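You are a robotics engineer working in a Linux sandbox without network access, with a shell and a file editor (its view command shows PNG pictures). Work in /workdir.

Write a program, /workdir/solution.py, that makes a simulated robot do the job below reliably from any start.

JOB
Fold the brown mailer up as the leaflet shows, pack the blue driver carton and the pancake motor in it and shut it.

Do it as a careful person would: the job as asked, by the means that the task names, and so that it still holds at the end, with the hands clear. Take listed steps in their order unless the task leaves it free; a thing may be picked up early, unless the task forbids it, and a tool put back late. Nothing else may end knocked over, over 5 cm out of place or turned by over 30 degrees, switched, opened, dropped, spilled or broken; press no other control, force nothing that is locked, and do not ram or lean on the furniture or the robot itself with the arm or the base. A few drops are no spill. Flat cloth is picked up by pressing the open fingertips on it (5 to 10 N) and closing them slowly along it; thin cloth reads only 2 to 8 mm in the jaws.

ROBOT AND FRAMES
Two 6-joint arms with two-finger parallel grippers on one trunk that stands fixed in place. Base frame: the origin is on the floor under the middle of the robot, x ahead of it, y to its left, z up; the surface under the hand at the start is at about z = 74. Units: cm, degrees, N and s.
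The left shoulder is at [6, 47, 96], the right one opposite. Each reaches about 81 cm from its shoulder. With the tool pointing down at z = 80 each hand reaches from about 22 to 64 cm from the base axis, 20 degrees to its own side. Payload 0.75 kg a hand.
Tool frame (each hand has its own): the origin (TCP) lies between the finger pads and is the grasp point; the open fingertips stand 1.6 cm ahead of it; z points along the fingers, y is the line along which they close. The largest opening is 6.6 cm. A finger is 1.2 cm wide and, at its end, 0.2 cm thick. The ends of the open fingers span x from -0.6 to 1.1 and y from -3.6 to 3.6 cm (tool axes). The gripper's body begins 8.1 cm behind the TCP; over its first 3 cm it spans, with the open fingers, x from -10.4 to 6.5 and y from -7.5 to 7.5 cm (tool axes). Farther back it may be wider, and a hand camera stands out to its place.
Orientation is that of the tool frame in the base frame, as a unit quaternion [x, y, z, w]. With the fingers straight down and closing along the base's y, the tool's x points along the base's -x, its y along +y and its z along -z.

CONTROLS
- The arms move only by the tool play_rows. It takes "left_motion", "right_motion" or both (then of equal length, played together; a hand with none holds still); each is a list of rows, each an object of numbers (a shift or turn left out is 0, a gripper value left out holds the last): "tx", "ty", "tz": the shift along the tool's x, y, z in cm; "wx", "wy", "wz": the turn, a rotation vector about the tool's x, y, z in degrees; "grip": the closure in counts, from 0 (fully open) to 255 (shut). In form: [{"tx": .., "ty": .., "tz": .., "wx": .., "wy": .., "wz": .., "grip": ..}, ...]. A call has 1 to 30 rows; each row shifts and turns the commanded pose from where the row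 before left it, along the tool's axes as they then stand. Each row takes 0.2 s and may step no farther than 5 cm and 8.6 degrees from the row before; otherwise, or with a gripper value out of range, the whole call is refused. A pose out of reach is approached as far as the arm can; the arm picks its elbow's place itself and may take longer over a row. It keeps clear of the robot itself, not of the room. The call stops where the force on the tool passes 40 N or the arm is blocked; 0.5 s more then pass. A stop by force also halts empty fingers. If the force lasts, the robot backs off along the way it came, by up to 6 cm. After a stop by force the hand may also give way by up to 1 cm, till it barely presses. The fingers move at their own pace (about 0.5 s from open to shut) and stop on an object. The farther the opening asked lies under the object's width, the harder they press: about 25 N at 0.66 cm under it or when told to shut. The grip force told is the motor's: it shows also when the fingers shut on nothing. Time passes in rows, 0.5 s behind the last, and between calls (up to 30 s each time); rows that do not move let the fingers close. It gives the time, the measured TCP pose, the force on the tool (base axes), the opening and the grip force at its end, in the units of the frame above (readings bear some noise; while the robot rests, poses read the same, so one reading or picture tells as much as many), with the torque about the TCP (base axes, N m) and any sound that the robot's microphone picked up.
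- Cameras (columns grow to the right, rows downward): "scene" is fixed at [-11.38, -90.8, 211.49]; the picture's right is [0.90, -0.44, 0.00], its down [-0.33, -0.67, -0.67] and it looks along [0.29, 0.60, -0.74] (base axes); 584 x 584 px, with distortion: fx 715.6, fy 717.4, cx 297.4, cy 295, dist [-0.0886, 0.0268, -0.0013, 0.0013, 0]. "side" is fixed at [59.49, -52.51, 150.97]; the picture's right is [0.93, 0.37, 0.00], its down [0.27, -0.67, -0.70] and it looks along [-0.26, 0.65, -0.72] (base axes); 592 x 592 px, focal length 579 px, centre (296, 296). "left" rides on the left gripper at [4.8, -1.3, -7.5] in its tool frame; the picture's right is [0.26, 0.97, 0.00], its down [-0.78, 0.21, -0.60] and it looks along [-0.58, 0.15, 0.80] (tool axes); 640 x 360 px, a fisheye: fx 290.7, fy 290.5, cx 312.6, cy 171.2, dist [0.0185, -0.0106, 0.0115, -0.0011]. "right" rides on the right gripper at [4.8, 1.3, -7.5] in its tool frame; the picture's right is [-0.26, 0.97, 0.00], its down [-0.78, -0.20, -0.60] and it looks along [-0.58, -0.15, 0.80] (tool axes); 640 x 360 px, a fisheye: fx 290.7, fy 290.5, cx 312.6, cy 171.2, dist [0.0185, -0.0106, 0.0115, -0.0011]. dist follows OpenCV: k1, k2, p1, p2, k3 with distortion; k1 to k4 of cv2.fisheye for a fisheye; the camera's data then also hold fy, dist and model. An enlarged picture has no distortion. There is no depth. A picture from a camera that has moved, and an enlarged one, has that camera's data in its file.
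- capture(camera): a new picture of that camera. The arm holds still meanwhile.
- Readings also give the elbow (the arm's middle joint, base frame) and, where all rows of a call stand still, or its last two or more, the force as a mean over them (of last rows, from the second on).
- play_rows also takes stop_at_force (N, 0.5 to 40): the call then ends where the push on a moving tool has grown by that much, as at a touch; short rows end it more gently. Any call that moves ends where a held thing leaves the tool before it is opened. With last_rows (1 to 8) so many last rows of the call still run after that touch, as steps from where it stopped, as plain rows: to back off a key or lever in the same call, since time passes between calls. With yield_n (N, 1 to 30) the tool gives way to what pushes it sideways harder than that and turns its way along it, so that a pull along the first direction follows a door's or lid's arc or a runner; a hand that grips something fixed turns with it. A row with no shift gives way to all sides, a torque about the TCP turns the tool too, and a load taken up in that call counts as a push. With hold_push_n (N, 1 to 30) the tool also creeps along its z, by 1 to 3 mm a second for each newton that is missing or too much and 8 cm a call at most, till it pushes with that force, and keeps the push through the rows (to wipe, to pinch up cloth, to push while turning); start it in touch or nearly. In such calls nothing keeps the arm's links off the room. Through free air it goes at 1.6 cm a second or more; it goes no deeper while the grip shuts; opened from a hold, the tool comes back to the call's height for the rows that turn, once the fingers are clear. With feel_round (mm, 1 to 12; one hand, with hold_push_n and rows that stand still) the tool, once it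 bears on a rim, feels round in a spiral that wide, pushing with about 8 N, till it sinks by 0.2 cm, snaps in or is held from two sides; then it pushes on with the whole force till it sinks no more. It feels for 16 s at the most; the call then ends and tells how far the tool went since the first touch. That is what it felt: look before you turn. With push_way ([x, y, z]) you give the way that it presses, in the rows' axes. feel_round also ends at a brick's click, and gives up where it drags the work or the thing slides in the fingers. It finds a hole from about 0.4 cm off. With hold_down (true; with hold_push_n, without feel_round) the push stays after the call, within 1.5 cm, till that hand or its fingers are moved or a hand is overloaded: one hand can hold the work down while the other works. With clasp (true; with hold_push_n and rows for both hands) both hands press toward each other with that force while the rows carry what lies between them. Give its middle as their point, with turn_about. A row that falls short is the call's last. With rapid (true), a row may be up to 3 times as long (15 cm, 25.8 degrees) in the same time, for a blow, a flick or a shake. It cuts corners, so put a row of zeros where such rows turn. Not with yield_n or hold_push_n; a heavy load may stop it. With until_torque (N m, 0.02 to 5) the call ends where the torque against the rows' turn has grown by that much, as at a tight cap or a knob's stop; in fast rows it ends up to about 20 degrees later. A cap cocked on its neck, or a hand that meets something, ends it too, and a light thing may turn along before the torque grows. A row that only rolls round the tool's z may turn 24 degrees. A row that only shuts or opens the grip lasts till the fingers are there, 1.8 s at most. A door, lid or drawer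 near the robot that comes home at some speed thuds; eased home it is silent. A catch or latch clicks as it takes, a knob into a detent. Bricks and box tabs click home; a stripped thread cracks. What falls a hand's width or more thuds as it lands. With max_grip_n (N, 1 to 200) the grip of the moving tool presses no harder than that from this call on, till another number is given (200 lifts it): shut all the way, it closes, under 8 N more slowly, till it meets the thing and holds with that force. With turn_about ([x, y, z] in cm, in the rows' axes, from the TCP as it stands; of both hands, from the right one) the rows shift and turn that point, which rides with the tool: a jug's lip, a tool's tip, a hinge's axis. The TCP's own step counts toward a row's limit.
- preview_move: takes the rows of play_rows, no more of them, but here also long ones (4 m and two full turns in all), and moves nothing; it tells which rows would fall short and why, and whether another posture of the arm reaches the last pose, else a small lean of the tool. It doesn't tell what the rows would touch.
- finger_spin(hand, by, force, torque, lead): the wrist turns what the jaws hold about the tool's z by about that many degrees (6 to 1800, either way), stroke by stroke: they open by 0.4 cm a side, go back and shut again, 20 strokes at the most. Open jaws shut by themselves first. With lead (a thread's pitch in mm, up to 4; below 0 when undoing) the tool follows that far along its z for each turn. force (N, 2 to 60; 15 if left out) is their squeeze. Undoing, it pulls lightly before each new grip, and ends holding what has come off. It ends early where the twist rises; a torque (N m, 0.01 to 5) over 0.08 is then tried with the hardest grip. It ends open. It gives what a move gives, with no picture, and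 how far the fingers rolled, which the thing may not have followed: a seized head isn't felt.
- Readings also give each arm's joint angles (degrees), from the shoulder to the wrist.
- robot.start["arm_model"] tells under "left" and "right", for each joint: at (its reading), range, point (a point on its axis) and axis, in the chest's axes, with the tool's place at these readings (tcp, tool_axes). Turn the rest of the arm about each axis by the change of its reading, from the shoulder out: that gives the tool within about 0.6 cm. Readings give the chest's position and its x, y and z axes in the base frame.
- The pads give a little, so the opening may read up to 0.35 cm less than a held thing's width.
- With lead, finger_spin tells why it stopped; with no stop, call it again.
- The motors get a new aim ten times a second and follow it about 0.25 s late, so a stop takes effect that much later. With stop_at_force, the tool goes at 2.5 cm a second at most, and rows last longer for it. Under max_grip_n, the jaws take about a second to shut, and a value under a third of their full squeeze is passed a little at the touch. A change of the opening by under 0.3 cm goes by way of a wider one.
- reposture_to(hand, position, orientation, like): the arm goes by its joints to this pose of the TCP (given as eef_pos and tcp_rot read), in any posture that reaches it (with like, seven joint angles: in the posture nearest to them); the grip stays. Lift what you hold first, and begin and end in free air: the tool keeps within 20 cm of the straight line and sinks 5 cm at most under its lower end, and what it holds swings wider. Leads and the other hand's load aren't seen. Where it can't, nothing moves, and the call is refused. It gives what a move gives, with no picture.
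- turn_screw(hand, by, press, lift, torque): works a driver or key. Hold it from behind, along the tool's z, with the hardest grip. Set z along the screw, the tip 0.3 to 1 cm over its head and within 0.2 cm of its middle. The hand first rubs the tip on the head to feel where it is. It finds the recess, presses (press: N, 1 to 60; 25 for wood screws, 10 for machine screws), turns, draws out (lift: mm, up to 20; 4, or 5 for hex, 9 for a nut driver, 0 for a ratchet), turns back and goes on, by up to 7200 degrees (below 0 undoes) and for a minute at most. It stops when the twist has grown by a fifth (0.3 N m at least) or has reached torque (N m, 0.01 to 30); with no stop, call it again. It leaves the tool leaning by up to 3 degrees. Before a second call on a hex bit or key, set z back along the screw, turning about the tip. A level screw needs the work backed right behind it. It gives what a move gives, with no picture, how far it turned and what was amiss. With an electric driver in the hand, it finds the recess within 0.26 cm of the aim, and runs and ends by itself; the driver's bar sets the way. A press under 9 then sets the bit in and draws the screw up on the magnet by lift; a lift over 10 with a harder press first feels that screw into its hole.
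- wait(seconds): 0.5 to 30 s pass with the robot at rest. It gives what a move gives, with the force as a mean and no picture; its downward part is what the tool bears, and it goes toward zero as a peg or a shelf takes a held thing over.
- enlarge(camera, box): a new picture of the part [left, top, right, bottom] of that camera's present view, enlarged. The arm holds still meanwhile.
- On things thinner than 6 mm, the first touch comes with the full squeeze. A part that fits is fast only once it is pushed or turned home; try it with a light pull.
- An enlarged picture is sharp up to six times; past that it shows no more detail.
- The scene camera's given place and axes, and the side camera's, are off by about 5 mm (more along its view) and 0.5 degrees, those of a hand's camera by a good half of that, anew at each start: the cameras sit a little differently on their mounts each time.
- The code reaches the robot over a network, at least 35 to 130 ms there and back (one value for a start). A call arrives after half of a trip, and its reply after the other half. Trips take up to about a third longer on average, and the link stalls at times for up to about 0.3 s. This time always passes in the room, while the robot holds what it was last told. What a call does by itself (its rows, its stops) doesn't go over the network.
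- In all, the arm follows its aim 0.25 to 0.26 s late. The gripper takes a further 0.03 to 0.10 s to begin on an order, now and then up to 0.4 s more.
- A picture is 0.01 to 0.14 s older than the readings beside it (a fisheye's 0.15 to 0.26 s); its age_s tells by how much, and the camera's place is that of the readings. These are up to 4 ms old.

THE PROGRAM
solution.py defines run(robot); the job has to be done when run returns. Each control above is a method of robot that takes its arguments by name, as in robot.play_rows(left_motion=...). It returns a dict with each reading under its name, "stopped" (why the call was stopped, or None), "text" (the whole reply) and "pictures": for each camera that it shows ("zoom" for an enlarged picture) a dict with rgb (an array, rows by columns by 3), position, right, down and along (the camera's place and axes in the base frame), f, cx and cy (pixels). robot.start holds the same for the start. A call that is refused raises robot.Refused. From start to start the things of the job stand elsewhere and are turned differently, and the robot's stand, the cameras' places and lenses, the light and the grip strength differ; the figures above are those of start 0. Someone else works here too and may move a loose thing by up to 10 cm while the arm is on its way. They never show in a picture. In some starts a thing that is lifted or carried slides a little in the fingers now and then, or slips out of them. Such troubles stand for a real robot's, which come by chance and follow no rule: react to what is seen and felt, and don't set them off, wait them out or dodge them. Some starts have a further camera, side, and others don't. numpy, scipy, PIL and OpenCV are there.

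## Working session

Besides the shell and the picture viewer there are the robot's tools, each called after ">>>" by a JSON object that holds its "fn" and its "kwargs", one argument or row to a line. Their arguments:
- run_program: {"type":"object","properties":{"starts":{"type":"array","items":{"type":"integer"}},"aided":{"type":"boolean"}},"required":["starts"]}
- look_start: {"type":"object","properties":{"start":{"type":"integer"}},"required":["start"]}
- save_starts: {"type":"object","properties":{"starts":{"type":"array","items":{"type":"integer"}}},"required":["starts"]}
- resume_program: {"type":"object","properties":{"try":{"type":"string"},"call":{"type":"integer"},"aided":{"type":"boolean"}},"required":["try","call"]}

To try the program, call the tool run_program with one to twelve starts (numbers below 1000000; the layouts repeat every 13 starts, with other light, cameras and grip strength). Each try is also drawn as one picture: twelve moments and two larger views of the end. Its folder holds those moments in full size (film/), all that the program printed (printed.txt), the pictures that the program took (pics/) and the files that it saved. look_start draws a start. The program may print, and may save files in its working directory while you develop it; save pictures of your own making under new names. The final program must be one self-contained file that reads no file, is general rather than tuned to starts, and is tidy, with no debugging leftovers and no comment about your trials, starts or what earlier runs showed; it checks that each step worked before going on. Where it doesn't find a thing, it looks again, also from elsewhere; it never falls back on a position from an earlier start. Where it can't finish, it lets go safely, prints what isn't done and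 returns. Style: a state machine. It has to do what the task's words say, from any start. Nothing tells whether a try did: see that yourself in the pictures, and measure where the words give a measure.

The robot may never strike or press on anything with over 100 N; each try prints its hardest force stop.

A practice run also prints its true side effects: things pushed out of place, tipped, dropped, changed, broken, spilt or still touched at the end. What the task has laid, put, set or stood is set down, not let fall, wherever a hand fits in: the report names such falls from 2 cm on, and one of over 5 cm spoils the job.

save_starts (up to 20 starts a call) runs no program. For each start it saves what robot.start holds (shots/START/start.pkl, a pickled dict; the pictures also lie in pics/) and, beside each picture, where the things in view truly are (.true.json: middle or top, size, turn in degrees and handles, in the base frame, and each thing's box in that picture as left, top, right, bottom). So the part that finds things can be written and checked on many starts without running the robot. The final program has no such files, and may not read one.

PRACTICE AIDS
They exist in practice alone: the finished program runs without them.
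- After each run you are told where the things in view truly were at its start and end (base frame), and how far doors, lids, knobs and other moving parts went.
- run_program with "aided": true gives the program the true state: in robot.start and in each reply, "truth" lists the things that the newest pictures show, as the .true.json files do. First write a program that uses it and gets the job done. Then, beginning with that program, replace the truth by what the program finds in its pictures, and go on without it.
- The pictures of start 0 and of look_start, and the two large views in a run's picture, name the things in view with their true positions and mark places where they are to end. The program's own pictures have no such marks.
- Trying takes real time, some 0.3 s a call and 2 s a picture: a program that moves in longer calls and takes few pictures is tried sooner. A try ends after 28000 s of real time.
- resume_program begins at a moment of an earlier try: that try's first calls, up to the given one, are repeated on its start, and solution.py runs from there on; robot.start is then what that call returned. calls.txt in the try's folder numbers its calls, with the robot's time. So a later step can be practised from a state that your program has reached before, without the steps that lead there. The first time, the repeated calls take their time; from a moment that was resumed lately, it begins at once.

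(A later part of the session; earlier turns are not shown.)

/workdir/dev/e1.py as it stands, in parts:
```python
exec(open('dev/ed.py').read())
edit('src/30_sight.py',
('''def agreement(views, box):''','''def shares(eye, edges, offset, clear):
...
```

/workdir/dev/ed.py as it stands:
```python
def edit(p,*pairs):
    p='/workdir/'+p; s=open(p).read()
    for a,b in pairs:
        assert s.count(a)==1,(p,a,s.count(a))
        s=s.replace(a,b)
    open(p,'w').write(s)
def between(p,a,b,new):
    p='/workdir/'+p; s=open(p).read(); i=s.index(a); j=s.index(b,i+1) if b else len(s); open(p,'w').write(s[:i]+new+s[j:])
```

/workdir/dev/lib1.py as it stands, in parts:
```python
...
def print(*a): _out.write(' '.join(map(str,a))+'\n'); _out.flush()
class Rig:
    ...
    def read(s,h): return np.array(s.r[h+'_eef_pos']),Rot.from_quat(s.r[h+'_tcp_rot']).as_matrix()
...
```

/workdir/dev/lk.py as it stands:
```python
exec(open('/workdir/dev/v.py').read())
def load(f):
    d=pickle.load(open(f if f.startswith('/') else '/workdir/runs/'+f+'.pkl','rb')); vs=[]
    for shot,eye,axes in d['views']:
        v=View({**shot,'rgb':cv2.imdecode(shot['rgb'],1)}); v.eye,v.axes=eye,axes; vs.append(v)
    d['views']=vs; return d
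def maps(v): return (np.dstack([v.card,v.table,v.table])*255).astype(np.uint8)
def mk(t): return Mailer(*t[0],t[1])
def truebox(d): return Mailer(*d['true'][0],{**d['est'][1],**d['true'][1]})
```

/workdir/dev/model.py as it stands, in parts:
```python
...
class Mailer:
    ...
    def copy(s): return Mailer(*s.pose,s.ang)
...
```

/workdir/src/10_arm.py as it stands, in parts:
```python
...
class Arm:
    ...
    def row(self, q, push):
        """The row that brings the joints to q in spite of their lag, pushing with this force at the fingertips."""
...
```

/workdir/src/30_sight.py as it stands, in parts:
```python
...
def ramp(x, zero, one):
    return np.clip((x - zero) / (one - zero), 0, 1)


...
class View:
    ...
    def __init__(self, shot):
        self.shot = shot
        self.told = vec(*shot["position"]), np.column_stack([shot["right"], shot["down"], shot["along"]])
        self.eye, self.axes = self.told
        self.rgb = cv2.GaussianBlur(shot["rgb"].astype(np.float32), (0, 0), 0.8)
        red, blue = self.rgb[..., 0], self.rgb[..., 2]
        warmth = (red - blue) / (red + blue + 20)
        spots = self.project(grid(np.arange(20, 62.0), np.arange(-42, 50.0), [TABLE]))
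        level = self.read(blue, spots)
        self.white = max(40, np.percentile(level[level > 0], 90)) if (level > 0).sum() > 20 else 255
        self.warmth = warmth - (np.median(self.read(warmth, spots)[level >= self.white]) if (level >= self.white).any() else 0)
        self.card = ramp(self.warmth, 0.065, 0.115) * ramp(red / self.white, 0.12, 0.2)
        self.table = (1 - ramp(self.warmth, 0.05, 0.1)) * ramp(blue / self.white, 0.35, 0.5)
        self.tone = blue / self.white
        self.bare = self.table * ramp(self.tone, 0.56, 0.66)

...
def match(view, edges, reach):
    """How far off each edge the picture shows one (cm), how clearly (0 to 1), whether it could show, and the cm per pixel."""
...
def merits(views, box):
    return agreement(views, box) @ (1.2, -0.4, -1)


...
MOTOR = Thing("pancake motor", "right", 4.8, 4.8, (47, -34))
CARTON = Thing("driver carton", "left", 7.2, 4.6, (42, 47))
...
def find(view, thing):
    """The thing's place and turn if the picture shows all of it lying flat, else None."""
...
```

```bash
cd /workdir && cat > dev/t8.py <<'E'
exec(open('/workdir/dev/lk.py').read())
def var(v,k):
    red=v.rgb[...,0]/v.white; g=ramp(red,.12,.2)
    v.card=[ramp(v.warmth,.065,.115),ramp(v.warmth,.10,.15),ramp(v.warmth-.06*ramp(red,.95,.75),.065,.115),ramp(v.warmth,.12,.16)][k]*g
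R=[]
for f in sorted(glob.glob('/workdir/runs/101_*/look*.pkl')+glob.glob('/workdir/runs/099_*/look*.pkl')):
    p=pickle.load(open(f,'rb'))
    if not re.match('creasing the (left|right) flap',p['what']) or len(p['loose'])!=1: continue
    d=load(f); side=p['what'].split()[2]; b=mk(d['est']).copy(**{side+' outer':0,side+' top':0}); row=[]
    for k in range(4):
        for v in d['views']: var(v,k)
        m={a:merits(d['views'],b.copy(**{side+' inner':a})).sum() for a in (0,2,4,7,17,20,22,24,26)}
        row.append(max(m[a] for a in m if a>10)-max(m[a] for a in m if a<10))
    R.append((row,f[14:-4],round(d['est'][1][side+' inner'])))
for r in sorted(R)[:14]: print(np.array(r[0]),*r[1:])
print(np.median([r[0] for r in R],0),len(R))
E
OMP_NUM_THREADS=1 python3 dev/t8.py
```

```text
[-47.8  -47.49 -47.04 -46.24] 101_start27/look22 2
[-12.41  -0.1    2.46   2.92] 101_start30/look29 15
[-10.92   1.35   5.06   4.62] 101_start30/look28 16
[-10.42  -0.95   2.87   2.82] 101_start30/look30 15
[-4.72 11.16 16.28 15.64] 101_start30/look24 3
[-3.84  9.58 16.91 15.15] 099_start14/look23 23
[-3.04  3.49 14.63 10.74] 099_start22/look19 21
[-2.91 10.61 16.55 16.18] 101_start30/look25 3
[-2.9  10.44 18.23 16.43] 099_start14/look22 1
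[-1.58 13.08 18.07 17.61] 101_start30/look26 25
[-1.19  7.26 14.45 12.41] 101_start29/look21 3
[-0.78 14.27 18.28 17.68] 101_start28/look22 23
[ 0.12 13.1  18.18 17.2 ] 101_start35/look23 22
[ 0.91 10.29 13.53 12.73] 101_start27/look23 4
[16.49 18.43 19.07 18.65] 53
```

```bash
cd /workdir && cat > dev/e4.py <<'E'
exec(open('dev/ed.py').read())
edit('src/30_sight.py',
('''        self.card = ramp(self.warmth, 0.065, 0.115) * ramp(red / self.white, 0.12, 0.2)
''','''        shade = 0.06 * ramp(red / self.white, 0.95, 0.75)  # shadows take on some of the card's colour
        self.card = ramp(self.warmth - shade, 0.065, 0.115) * ramp(red / self.white, 0.12, 0.2)
'''))
E
python3 dev/e4.py; (OMP_NUM_THREADS=1 OPENBLAS_NUM_THREADS=1 python3 dev/ev2.py shade '101_*/look*' > dev/ev_shade.txt 2>&1; cat dev/ev_shade.txt)
```

```text
101_start26/look21 getting over mishaps old {'Lt': 9} new {'Lt': 9} 
101_start27/look36 tucking the lid in old {'F': 4} new {'F': 4} 
101_start27/look37 pressing the lid home old {'F': 4} new {'F': 4} 
101_start30/look11 turning the mailer squ old {'F': -6} new {} 
101_start30/look12 folding the left front old {'F': -6} new {} 
101_start30/look13 folding the left back  old {'F': -6} new {} 
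101_start30/look18 squaring the back wall old {'F': -8} new {} 
101_start30/look19 squaring the front wal old {'F': -4} new {} 
101_start30/look23 rolling the right wall old {'F': -6} new {} 
101_start31/look10 turning the mailer squ old {'F': -6} new {} 
101_start31/look17 squaring the back wall old {'F': -8} new {'F': -4} 
101_start31/look18 squaring the front wal old {'F': -8} new {'F': -4} 
101_start31/look20 getting over mishaps old {'F': -7} new {} 
101_start31/look22 rolling the right wall old {'F': -6} new {} 
101_start31/look24 squaring the front wal old {'F': -4} new {} 
101_start31/look25 rolling the left wall old {'Lt': -10, 'Li': 11} new {} 
101_start32/look18 getting over mishaps old {} new {'Ri': 8, 'Rt': -8} 
101_start32/look20 rolling the right wall old {'Ri': -8} new {'Rt': -7} 
101_start33/look21 getting over mishaps old {'Lt': 36} new {'Lt': 35} 
101_start33/look32 tucking the lid in old {} new {'lid': -4} 
101_start34/look17 getting over mishaps old {'Ri': -13, 'Rt': 14} new {} 
101_start35/look19 getting over mishaps old {} new {'Ri': 8, 'Rt': -8} 
101_start35/look21 rolling the right wall old {} new {'Rt': -18, 'Ri': 17} 
319 old bad 19 new bad 11 time 1.0505504710250784 minfit 0.76542589513416
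```

```bash
cd /workdir && cat > dev/t9.py <<'E'
exec(open('/workdir/dev/lk.py').read())
n=0
for f in sorted(glob.glob('/workdir/runs/101_*/thing*.pkl')+glob.glob('/workdir/runs/09[89]_*/thing*.pkl')):
    d=load(f); v=d['views'][0]; t=MOTOR if 'motor' in d['thing'] else CARTON
    a=find(v,t); v.card=ramp(v.warmth,.065,.115)*ramp(v.rgb[...,0]/v.white,.12,.2); b=find(v,t); n+=1
    if a is None or b is None or np.abs(a-b).max()>.2: print(f[14:],t.name,a,b)
print(n)
E
python3 dev/t9.py; for s in 26 29; do sed -n '/packing the pancake motor 1/,/packing the driver/p' runs/101_start$s/out.txt | cut -c1-190; done
```

```text
098_start0/thing24.pkl driver carton None None
098_start0/thing25.pkl driver carton None None
098_start6/thing29.pkl pancake motor None None
098_start6/thing30.pkl pancake motor None None
099_start14/thing25.pkl pancake motor [37.16 -1.88  0.  ] [36.94 -1.94  0.  ]
099_start21/thing24.pkl pancake motor None None
099_start21/thing25.pkl pancake motor None None
101_start26/thing25.pkl pancake motor None None
101_start26/thing26.pkl pancake motor None None
101_start27/thing28.pkl pancake motor [37.61 -9.18  0.  ] [37.61 -8.96  0.  ]
101_start29/thing27.pkl pancake motor None None
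101_start29/thing28.pkl pancake motor None None
101_start33/thing24.pkl pancake motor [37.82 -6.09  0.  ] [37.56 -6.12  0.  ]
68
--- packing the pancake motor 1
hover pancake motor [ 47.09 -34.01   0.  ] [ 47.25 -34.06   0.  ]
gap 0.03
pack: the pancake motor isn't held well
--- getting over mishaps 2
[319 846s 1410r] LOOK24 [37.5  -3.01  2.67] d[-0.01  0.    0.01] err[0.18 0.02 0.5 ] fit 640/724/0 Lt=89(-3) Li=91(+4)
inspect pancake motor None
inspect pancake motor None
--- packing the pancake motor 2
astray ['right'] [array([-0.43,  0.01, -1.29])]
astray ['right'] [array([-0.52, -0.24, -0.2 ])]
hover pancake motor [41.06  8.5   0.  ] None
   NOTE 338 right hand out of reach, approached as far as the arm can: row 25 (row 25: the arm can't take that pose from this posture; short by 1.1 cm and 2.0 degrees)
   NOTE 339 right hand out of reach, approached as far as the arm can: row 1 (row 1: the arm can't take that pose from this posture; short by 2.3 cm and 8.0 degrees)
   NOTE 340 right hand out of reach, approached as far as the arm can: row 1 (row 1: the arm can't take that pose from this posture; short by 4.8 cm and 8.0 degrees)
   NOTE 341 right hand out of reach, approached as far as the arm can: row 1 (row 1: the arm can't take that pose from this posture; short by 2.6 cm and 8.0 degrees)
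   NOTE 342 right hand out of reach, approached as far as the arm can: row 1 (row 1: the arm can't take that pose from this posture; short by 4.6 cm and 8.0 degrees)
   NOTE 343 right hand out of reach, approached as far as the arm can: row 1 (row 1: the arm can't take that pose from this posture; short by 2.6 cm and 8.0 degrees)
   NOTE 344 right hand out of reach, approached as far as the arm can: row 2 (row 2: the arm can't take that pose from this posture; short by 3.2 cm and 5.0 degrees)
   NOTE 345 right hand out of reach, approached as far as the arm can: row 1 (row 1: the arm can't take that pose from this posture; short by 4.4 cm and 8.0 degrees)
   NOTE 346 right hand out of reach, approached as far as the arm can: row 1 (row 1: the arm can't take that pose from this posture; short by 1.4 cm and 8.0 degrees)
   NOTE 347 right hand out of reach, approached as far as the arm can: row 1 (row 1: the arm can't take that pose from this posture; short by 0.7 cm and 8.0 degrees)
   NOTE 348 right hand out of reach, approached as far as the arm can: row 1 (row 1: the arm can't take that pose from this posture; short by 4.4 cm and 8.0 degrees)
   NOTE 349 right hand out of reach, approached as far as the arm can: row 6 (row 6: the arm can't take that pose from this posture; short by 1.2 cm and 7.0 degrees)
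   NOTE 350 right hand out of reach, approached as far as the arm can: row 1 (row 1: the arm can't take that pose from this posture; short by 1.5 cm and 8.0 degrees)
   NOTE 351 right hand out of reach, approached as far as the arm can: row 1 (row 1: the arm can't take that pose from this posture; short by 1.9 cm and 8.0 degrees)
   NOTE 352 right hand out of reach, approached as far as the arm can: row 1 (row 1: the arm can't take that pose from this posture; short by 2.2 cm and 8.0 degrees)
   NOTE 353 right hand out of reach, approached as far as the arm can: row 1 (row 1: the arm can't take that pose from this posture; short by 2.6 cm and 8.0 degrees)
   NOTE 354 right hand out of reach, approached as far as the arm can: row 1 (row 1: the arm can't take that pose from this posture; short by 3.1 cm and 8.0 degrees)
   NOTE 355 right hand out of reach, approached as far as the arm can: row 1 (row 1: the arm can't take that pose from this posture; short by 3.4 cm and 8.0 degrees)
   NOTE 356 right hand out of reach, approached as far as the arm can: row 1 (row 1: the arm can't take that pose from this posture; short by 3.7 cm and 8.0 degrees)
astray ['right'] [array([-0.12, -0.4 ,  0.92])]
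astray ['right'] [array([-0.41, -0.18,  1.22])]
hover pancake motor [40.75  8.5   0.  ] None
   NOTE 367 right hand out of reach, approached as far as the arm can: row 5 (row 5: the arm can't take that pose from this posture; short by 2.2 cm and 3.0 degrees)
   NOTE 368 right hand out of reach, approached as far as the arm can: row 1 (row 1: the arm can't take that pose from this posture; short by 3.2 cm and 6.0 degrees)
   NOTE 369 right hand out of reach, approached as far as the arm can: row 1 (row 1: the arm can't take that pose from this posture; short by 4.9 cm and 8.0 degrees)
   NOTE 370 right hand out of reach, approached as far as the arm can: row 18 (row 18: the arm can't take that pose from this posture; short by 0.4 cm and 2.0 degrees)
astray ['right'] [array([-0.03, -0.17,  0.8 ])]
hover pancake motor [ 38.25 -38.31   0.  ] [ 38.38 -38.31   0.  ]
gap 4.72
gap 4.72
gap 4.72
[384 964s] down 4.72 | r e=[-0.16  0.02 -0.08] F=[1 2 2]
inspect pancake motor [37.72 -6.12  0.  ]
--- packing the driver carton 1
--- packing the pancake motor 1
hover pancake motor [ 46.82 -34.28   0.  ] [ 47.06 -34.31   0.  ]
gap 4.73
gap 4.73
STOP 336 stopped in row 19 (right hand): the held thing left the tool; the commanded pose is now the measured one
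pack: the pancake motor has slipped out
--- getting over mishaps 2
[341 883s 1447r] LOOK26 [37.38 -6.58  3.78] d[ 0.04  0.01 -0.  ] err[ 0.14 -0.03  0.02] fit 626/749/0 Lt=100(+5) Ri=78(-8)
inspect pancake motor None
inspect pancake motor None
--- packing the pancake motor 2
hover pancake motor [ 42.94 -34.72   0.  ] [ 43.28 -34.72   0.  ]
gap 4.72
gap 4.72
gap 4.72
[359 916s] down 4.72 | r e=[ 0.05 -0.1  -0.02] F=[-1 -1  2]
inspect pancake motor [37.71 -9.76  0.  ]
--- packing the driver carton 1
```

```bash
cd /workdir && ls && wc -l src/* && cat src/35_eyes.py
```

```text
__pycache__
dev
pics
runs
shots
solution.py
src
src_old1
src_old2
start0
   71 src/00_head.py
  256 src/10_arm.py
   72 src/20_mailer.py
  358 src/30_sight.py
  211 src/35_eyes.py
  513 src/40_job.py
  287 src/45_plan.py
 1768 total


# ---------------------------------------------------------------- hands and eyes
# Poses are written for the left hand in the mailer's axes and mirrored for the right one.

WIDE = 6.6
TIP = vec(0.4, 0, FINGER_END)
EYE, SIGHT = vec(4.8, -1.3, -7.5), unit((-0.36, 0.09, 0.93))
WORK_PLACE = vec(35.4, 8, 24)
SQUARE_PLACE = vec(36, 0, 0)
LID_PLACE = vec(33.5, 2.5, 0)
WALLS = ("front", "back")
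SIDE = {"outer": (0, 100), "top": (0, 100), "inner": (0, 135)}


def tilt(out=0, back=0, spin=0):
    """Fingers down, the hand spun about them and then leaning to its own side and toward the robot."""
    return turn((-out, -back, 0)) @ rz(spin) @ DOWN


def pad(gap):
    """The end of one finger's pad; the sign of gap picks the finger."""
    return TIP + vec(0, gap / 2, 0)


def closure(gap):
    return 255 * (1 - gap / WIDE)


def other(hand):
    return HANDS[hand == "left"]


Sighting = namedtuple("Sighting", "hand q mount view")


def camera_pose(sighting, cal):
    """Where a hand's camera really was."""
    p, R = true_pose(sighting.hand, sighting.q, cal)
    return p + R @ (sighting.mount[0] + cal[6:9]), R @ turn(cal[9:12]) @ sighting.mount[1]


def fit_arms(sightings, blank, cal):
    """Both arms' calibrations and the blank's place from pictures of the flat blank, and how far each picture disagrees."""
    doubt = np.r_[np.tile(np.repeat((3, 3, 0.3, 0.3, 0.1, 0.3, 0.4), 3), 2), 3, 3, 3]
    play = np.diag(np.repeat((0.025, 0.05), 3) ** 2)
    whiten = [np.linalg.cholesky(np.linalg.inv(2 * aim(s.view, blank) + play)).T for s in sightings]
    centre, x = blank.point(0, 0, 0), np.r_[cal["left"], cal["right"], 0, 0, 0]

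    def miss(s, x):
        (eye, axes), Q = camera_pose(s, x[:21]), rz(x[23])
        return np.r_[eye - centre - vec(*x[21:23], 0) - Q @ (s.view.eye - centre), turn_of(axes @ (Q @ s.view.axes).T)]

    for softness in (60, 30, 15, 8, 5, 4):
        information, pull, misses = np.diag(doubt ** -2.0), -x / doubt ** 2, []
        for s, W in zip(sightings, whiten):
            own = np.r_[21 * HANDS.index(s.hand) + np.arange(21), 42:45]
            now = W @ miss(s, x[own])
            slopes = np.array([W @ miss(s, x[own] + step) - now for step in 0.01 * np.eye(24)]).T / 0.01
            weight = 1 / (1 + now @ now / softness ** 2)
            information[np.ix_(own, own)] += weight * slopes.T @ slopes
            pull[own] -= weight * slopes.T @ now
            misses.append(np.linalg.norm(now))
        x = x + np.linalg.solve(information, pull)
    return dict(left=x[:21], right=x[21:42]), Mailer(*blank.place + x[42:]), np.array(misses)


class Eyes(Rig):
    """The robot with what it knows of the mailer."""

    def __init__(self, robot):
        super().__init__(robot)
        self.box = Mailer(35, 8, 0)
        self.scene = None
        self.scene_fix = np.zeros(3), np.eye(3)
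        self.holder = None
        self.loose = {}

    def way(self, hand, point, attitude, tip=TIP, grip=None, push=(0, 0, 0), off=0):
        """The pose that puts the tool's point tip there, or off cm short of it."""
        M = np.diag([1, SIGN[hand], 1])
        R = self.box.axes @ M @ attitude @ M
        return Way(self.box.point(*M @ point) - R @ M @ tip - off * R[:, 2], R, grip, self.box.axes @ M @ push)

    def where(self, hand, tip=TIP):
        """Where the tool's point tip is, in the terms of way."""
        M = np.diag([1, SIGN[hand], 1])
        p, R = self.arms[hand].pose
        return M @ self.box.axes.T @ (p + R @ M @ tip - self.box.point(0, 0, 0))

    def go(self, hand, path, speed=3.0, **options):
        self.move({hand: path}, speed, **options)

    def travel(self, paths, **options):
        """A long move through the air."""
        self.move(paths, 4, free=True, swing=True, **options)

    def sighting(self, hand):
        view, arm = View(self.call("capture", camera=hand)["pictures"][hand]), self.arms[hand]
        p, R = arm.tcp
        sighting = Sighting(hand, arm.q, (R.T @ (view.eye - p), R.T @ view.axes), view)
        view.eye, view.axes = camera_pose(sighting, arm.cal)
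        return sighting

    def overview(self, centre, size):
        """The scene camera's enlarged picture of what lies within size of centre."""
        height, width = self.scene.rgb.shape[:2]
        half = min(size * self.scene.shot["f"] / np.linalg.norm(centre - self.scene.eye), width / 2 - 1, height / 2 - 1)
        x, y = np.clip(self.scene.project(centre), half, (width - 1 - half, height - 1 - half))
        view = View(self.call("enlarge", camera="scene", box=[int(x - half), int(y - half), int(x + half), int(y + half)])["pictures"]["zoom"])
        view.eye, view.axes = view.eye + self.scene_fix[0], self.scene_fix[1] @ view.axes
        return view

    def facing(self, hand, target, distance, attitude):
        """The pose in which the hand's camera has the target in free view."""
        return self.way(hand, target, attitude, EYE + distance * SIGHT, OPEN)

    def learn_arms(self):
        """Find the blank, and learn from pictures of it where the hands and the cameras really are."""
        self.box, self.scene = Mailer(34, 6, 0), View(self.call("capture", camera="scene")["pictures"]["scene"])
        sightings = []
        for u, v, distance, *lean in ((0, 2, 42, 10, 10, -90), (0, 11, 26, 56, -10, -75), (0, 15, 25, 52, 5, 0), (0, 19, 25, 22, 8, 85),
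                                      (10, 14, 27, 10, 26, 20), (5, 13, 27, 25, -20, -30), (8, 9, 24, 25, 15, -60), (4, 4, 36, 10, 8, -90)):
            self.travel({hand: self.facing(hand, vec(u, v, 0), distance, tilt(*lean)) for hand in HANDS}, rest=1)
            sightings += [self.sighting(hand) for hand in HANDS]
        overview = self.overview(self.box.point(6, 2, 0), 36)
        blank = locate([overview] + [s.view for s in sightings[:2] + sightings[-2:]], self.box, 18, 60)
        cal = {hand: arm.cal for hand, arm in self.arms.items()}
        for part in (sightings[:2] + sightings[-4:], sightings):
            cal, blank, misses = fit_arms(part, blank, cal)
            for s in sightings:
                s.view.eye, s.view.axes = camera_pose(s, cal[s.hand])
        print("cal", blank.place, misses, "\n", cal["left"], "\n", cal["right"])  #D
        if max(np.sum(misses[0::2] > 5), np.sum(misses[1::2] > 5)) > 2 or not self.fits([s.view for s in sightings[-2:]], blank):
            raise Trouble("the pictures of the blank don't agree")
        for hand, arm in self.arms.items():
            arm.cal = cal[hand]
        self.box = blank
        aim(overview, blank, np.repeat((0.6, 0.7), 3))
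        self.scene_fix = overview.eye - overview.told[0], overview.axes @ overview.told[1].T

    @staticmethod
    def fits(views, box):
        borne_out, possible, astray = agreement(views, box)[1:].sum(0)
        return borne_out > max(40, 0.58 * possible) and astray < 0.06 * possible

    def lookout(self, hand, shift=0):
        target = vec(2, 4, 8) if self.box.angles["back"] > 50 else vec(5, 5, 0)
        return self.facing(hand, target, 38 + shift / 3, tilt(8 + shift, 12 - shift, -90))

    def side_view(self, hand):
        """A picture of a side flap from beyond its end, in which its slope shows."""
        self.travel({hand: self.facing(hand, vec(0, 19, 1), 22, tilt(52, 5))}, rest=1)
        return self.sighting(hand).view

    def look(self, *taken):
        """Raise the free hands and see how the mailer stands now; self.loose names the creases that have been worked on."""
        free = [hand for hand in HANDS if hand != self.holder]
        for shift in (0, 14):
            self.travel({hand: self.lookout(hand, shift) for hand in free}, rest=1)
            views = [self.overview(self.box.point(4, 0, 6), 27 + shift), *(self.sighting(hand).view for hand in free), *taken]
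            box = self.make_out(views)
            if self.fits(views, box):
                self.box, self.loose = box, {}
                return
        raise Trouble("the mailer isn't seen clearly")

    def make_out(self, views):
        """Track the mailer; if the pictures don't bear that out, search farther, and free the creases of the panels that are amiss."""
        box = track(views, self.box, self.loose)
        if not self.fits(views, box):
            print("poor fit", agreement(views, box).sum(0))  #D
            box = likeliest(views, [box, track(views, locate(views, self.box, 12, 35), self.loose)], self.box)
        amiss = agreement(views, box) @ (-3, 1, 2) > 8
        amiss[0] = False
        more = {name: limits for name, limits in self.unlocked().items() if amiss[moved_by([name])].any() and name not in self.loose}
        if amiss.any(): print("amiss", [n for n, a in zip(HINGES, amiss) if a], list(more))  #D
        return likeliest(views, [box, track(views, box, {**more, **self.loose})], self.box) if more else box

    def unlocked(self):
        """The creases that can still move by themselves or by a knock, with their limits."""
        angles = self.box.angles
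        loose = {"front": (0, 110), "back": (0, 110), "lid": (-10, 95), "tuck": (-20, 115), "left wing": (-20, 130), "right wing": (-20, 130)}
        if angles["back"] < 40:
            loose["floor"] = (0, 25)
        for side in HANDS:
            loose.update({f"{side} {name}": limits for name, limits in SIDE.items()})
            if angles[side + " outer"] > 80:
                loose.update(front=(70, 95), back=(70, 95))
            else:
                loose.update({f"{side} {wall} ear": (-45, 135) for wall in WALLS})
        return loose

    def downward(self, hand, at, distance):
        """Look at a place on the table from above."""
        R, M = DOWN @ ry(6), np.diag([1, SIGN[hand], 1])
        self.travel({hand: Way(vec(*at[:2], TABLE + 1) - R @ M @ (EYE + distance * SIGHT), R, OPEN)}, rest=1)
        return self.sighting(hand).view

    def search(self, thing):
        """Look over the table till the thing is seen."""
        side = SIGN[thing.hand]
        place = find(self.overview(vec(38, 5 + 28 * side, TABLE), 32), thing)
        for at in ((38, 5 + 31 * side), (48, 5 + 36 * side), (32, 5 + 22 * side), (46, 5 + 10 * side), (32, 5 + 42 * side)):
            if place is None:
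                place = find(self.downward(thing.hand, at, 44), thing)
        if place is None:
            place = find(self.overview(vec(38, 5, TABLE), 60), thing)
        if place is None:
            raise Trouble(f"the {thing.name} isn't to be seen")
        return place
```

```bash
cd /workdir && cat src/45_plan.py && cat dev/final.py dev/b.sh
```

```text
# ---------------------------------------------------------------- the state machine

ROCKING = {"floor": (0, 25), "back": (0, 40), "lid": (-5, 25)}
STANDING = {"front": (50, 110), "back": (50, 105)}
CLOSING = {"front": (75, 95), "back": (75, 95), "lid": (-10, 95), "tuck": (-20, 115)}


def ears_of(wall):
    return {f"{side} {wall} ear": (-45, 20) for side in HANDS}


def in_the_way(thing, place):
    return np.linalg.norm(place[:2] - thing.parking) > 5 and (thing is MOTOR or place[1] < 42)


class Job(Hands):
    """Each state checks its goal against what was last seen. If it is met, the next state follows; if not, it acts, looks and is entered again."""

    def __init__(self, robot):
        super().__init__(robot)
        self.places = {}
        self.clicked = set()
        self.packed = set()
        self.tries = Counter()

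    def attempt(self, what, most=4, loose=()):
        """Count a try at something, and note the creases that it may move, with their limits."""
        self.tries[what] += 1
        print(f"--- {what} {self.tries[what]}")  #D
        if self.tries[what] > most:
            raise GiveUp(what)
        self.loose.update(loose)

    def angle(self, name):
        return self.box.angles[name]

    def off(self, place, cm, degrees):
        return np.linalg.norm(self.box.place[:2] - place[:2]) > cm or abs(self.box.place[2] - place[2]) > degrees

    def calibrate(self):
        self.attempt("finding the mailer", 3)
        self.learn_arms()
        return self.clear_table

    def clear_table(self):
        for thing in (MOTOR, CARTON):
            if thing not in self.places:
                self.places[thing] = self.search(thing)
            if in_the_way(thing, self.places[thing]):
                self.attempt(f"moving the {thing.name} aside", 6)
                self.pick(thing, self.places.pop(thing))
                self.put_aside(thing, thing.parking)
                return self.clear_table
        self.look()
        return self.place_blank

    def place_blank(self):
        if not self.off(WORK_PLACE, 1.0, 2.5):
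            return self.front_wall
        self.attempt("placing the blank", 8, ROCKING if self.angle("back") > 3 else ())
        self.drag(WORK_PLACE)
        self.look()
        return self.place_blank

    def start_back(self, least):
        """Bring the back wall a step nearer to this angle. Tells whether there was anything to do."""
        if self.angle("back") >= least:
            return False
        if self.holder:
            self.lift([self.holder], 6)
        if self.box.spot("tuck", 25.4, 8, floor=0)[2] < 1.1:
            self.attempt("creasing the back wall", 7, ROCKING)
            self.crease_back()
        else:
            self.attempt("deepening the back wall's crease", 4, ROCKING)
            self.deepen_back()
        self.look()
        return True

    def front_wall(self):
        if self.angle("front") > 72:
            return self.back_wall
        if self.off(WORK_PLACE, 2, 5):
            return self.place_blank
        if self.angle("front") > 20 or not self.start_back(10):
            self.attempt("raising the front wall", 5, {**ROCKING, "front": (0, 110), **ears_of("front")})
            self.raise_front()
            self.look()
        return self.front_wall

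    def back_wall(self):
        if self.angle("back") > 79 and self.tries["setting the back wall"]:
            return self.square_up
        if self.off(WORK_PLACE, 3.5, 9):
            if self.holder:
                self.lift([self.holder], 6)
            return self.place_blank
        if self.start_back(4):
            return self.back_wall
        if self.angle("back") < 60:
            self.attempt("raising the back wall", 4, {**STANDING, "back": (0, 100), "lid": (-5, 20)})
            self.raise_back()
        else:
            self.attempt("setting the back wall", 4, {**STANDING, "lid": (-5, 20), **ears_of("back")})
            self.overbend_back()
        self.look()
        return self.back_wall

    def square_up(self):
        if not self.off(SQUARE_PLACE, 1.0, 2.5):
            return self.ears
        self.attempt("turning the mailer square", 8, STANDING)
        if self.holder:
            self.leave()
        self.drag(SQUARE_PLACE)
        self.look()
        return self.square_up

    def steady(self, hand):
        """See to it that this hand pins the floor. Tells whether it had to go there."""
        if self.holder == hand:
            return False
        self.loose.update(STANDING)
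        if self.holder:
            self.leave()
        self.enter(hand)
        self.look()
        return True

    def ears(self):
        if self.off(SQUARE_PLACE, 2.5, 5):
            return self.square_up
        for hand in HANDS:
            for wall in WALLS:
                ear = f"{hand} {wall} ear"
                if self.angle(ear) < 72:
                    if not self.steady(other(hand)):
                        self.attempt(f"folding the {ear}", 4, {**STANDING, ear: (-45, 135)})
                        self.fold_ear(hand, wall)
                        self.look()
                    return self.ears
        return self.side_walls

    def rolled(self, side):
        return self.angle(side + " outer") > 83 and (side in self.clicked or self.angle(side + " top") + self.angle(side + " inner") > 160)

    def side_walls(self):
        for hand in ("right", "left"):
            flap, rolled = {f"{hand} {name}": limits for name, limits in SIDE.items()}, self.rolled(hand)
            if rolled and (hand in self.clicked or self.tries[f"seating the {hand} wall"]):
                continue
            leaning = [wall for wall in WALLS if self.angle(wall) < 82.5 and self.tries[f"squaring the {wall} wall for the {hand} one"] < 2]
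            self.heard = ""
            self.clicked.discard(hand)
            if rolled:
                self.attempt(f"seating the {hand} wall", 4, flap)
                self.travel({hand: self.claw(hand, 22, 11, 50, 0)})
                self.seat_side(hand, 50)
            elif self.steady(other(hand)):
                return self.side_walls
            elif sum(map(self.angle, flap)) < 15:
                self.attempt(f"creasing the {hand} flap", 6, {hand + " inner": (0, 60)})
                self.crease_side(hand)
                self.look(self.side_view(hand))
                return self.side_walls
            elif leaning:
                for wall in leaning:
                    self.attempt(f"squaring the {wall} wall for the {hand} one", 4, STANDING)
                    self.square(hand, wall)
            else:
                self.attempt(f"rolling the {hand} wall", 4, {**STANDING, **flap})
                self.roll_side(hand)
            if self.heard.count("click") > 1:
                self.clicked.add(hand)
            self.look()
            return self.side_walls
        return self.pack

    def pack(self):
        for thing in (MOTOR, CARTON):
            if thing not in self.packed:
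                place = self.places.pop(thing) if thing in self.places else self.inspect(thing)
                u, v, _ = self.box.axes.T @ (vec(*place[:2], TABLE) - self.box.point(0, 0, 0))
                if abs(u) < 5.9 and abs(v) < 9:
                    self.packed.add(thing)
                else:
                    self.attempt(f"packing the {thing.name}", 6)
                    self.pick(thing, place)
                    self.put_in(thing)
                return self.pack
        self.look()
        return self.wings

    def inspect(self, thing):
        """Look for the thing in the mailer, and then on the table."""
        hand = thing.hand
        for lean in (tilt(-18, 20, -90), tilt(-8, 10, -90)):
            self.travel({other(hand): self.facing(other(hand), vec(0, 16, 8), 36, tilt(8, 12, -90))})
            self.travel({hand: self.facing(hand, vec(0, 2, 1), 32, lean)}, rest=1)
            place = find(self.sighting(hand).view, thing)
            self.dump_last(thing, place)  #D
            self.travel({hand: self.lookout(hand)})
            if place is not None:
                return place
        return self.search(thing)

    def centred(self, place, cm):
        """See to it that the folded box stands at this place. Tells whether it did already."""
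        if not self.off(place, cm, 3.5):
            return True
        self.attempt("centring the box", 12)
        self.shove(place)
        self.look()
        return False

    def wings(self):
        least = min(self.angle(hand + " wing") for hand in HANDS)
        if least > 85:
            return self.shut
        if self.centred(SQUARE_PLACE, 2):
            loose = {"back": (75, 95), "lid": (-10, 35), "left wing": (-20, 130), "right wing": (-20, 130)}
            if least < 38:
                self.attempt("turning the wings in", 4, loose)
                self.turn_wings()
            else:
                self.attempt("setting the wings", 4, loose)
                self.pinch_wings()
            self.look()
        return self.wings

    def shut(self):
        if self.angle("lid") > 86 and self.angle("tuck") > 68 and self.tries["pressing the lid home"]:
            return None
        if self.angle("lid") > 66:
            self.attempt("pressing the lid home", 4, CLOSING)
            self.press_lid()
        elif not self.centred(LID_PLACE, 1.2):
            return self.shut
        elif self.angle("tuck") < 38:
            self.attempt("creasing the tuck", 4, CLOSING)
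            self.crease_tuck()
        else:
            self.attempt("tucking the lid in", 5, CLOSING)
            self.tuck_in()
        self.look()
        return self.shut

    def recover(self):
        """After a stop: get the hands clear and see how things stand."""
        self.attempt("getting over mishaps", 12)
        self.let_go()
        if self.tries["placing the blank"]:
            self.look()

    def work(self):
        state, shaken = self.calibrate, False
        while state:
            try:
                if shaken:
                    self.recover()
                    shaken = False
                self.checkpoint(state)  #D
                state = state()
            except (Trouble, self.robot.Refused) as trouble:
                print(f"{state.__name__}: {trouble}")
                shaken = True

    def give_up(self, reason):
        folding = [] if all(map(self.rolled, HANDS)) else ["folding the mailer up"]
        packing = [f"packing the {thing.name}" for thing in (MOTOR, CARTON) if thing not in self.packed]
        print(f"Gave up {reason}. Not done: {', '.join(folding + packing + ['shutting the lid'])}.")
        try:
            self.let_go()
        except (Trouble, self.robot.Refused) as trouble:
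            print(f"The hands may not be clear: {trouble}")


def run(robot):
    job = Job(robot)
    try:
        job.work()
    except GiveUp as reason:
        job.give_up(reason)
    else:
        print("The mailer is folded, packed and shut.")
import re,glob
parts=['00_head','10_arm','20_mailer','30_sight','35_eyes','40_job','45_plan']
text=''.join(open(f'/workdir/src/{p}.py').read() for p in parts)
text=''.join(l for l in text.splitlines(True) if not l.rstrip().endswith('#D'))
text=re.sub(r'\n{4,}','\n\n\n',text)
assert '#R' not in text and 'self.show' not in text and 'self.peek' not in text
open('/workdir/solution.py','w').write(text); compile(text,'s','exec'); print(len(text.splitlines()),'lines')
#!/bin/bash
# dev build; extra python lines as arguments
cd /workdir; cat src/00_head.py dev/pre.py src/10_arm.py src/20_mailer.py src/3*.py src/4*.py dev/dbg.py > solution.py; for l in "$@"; do echo "$l" >> solution.py; done
```

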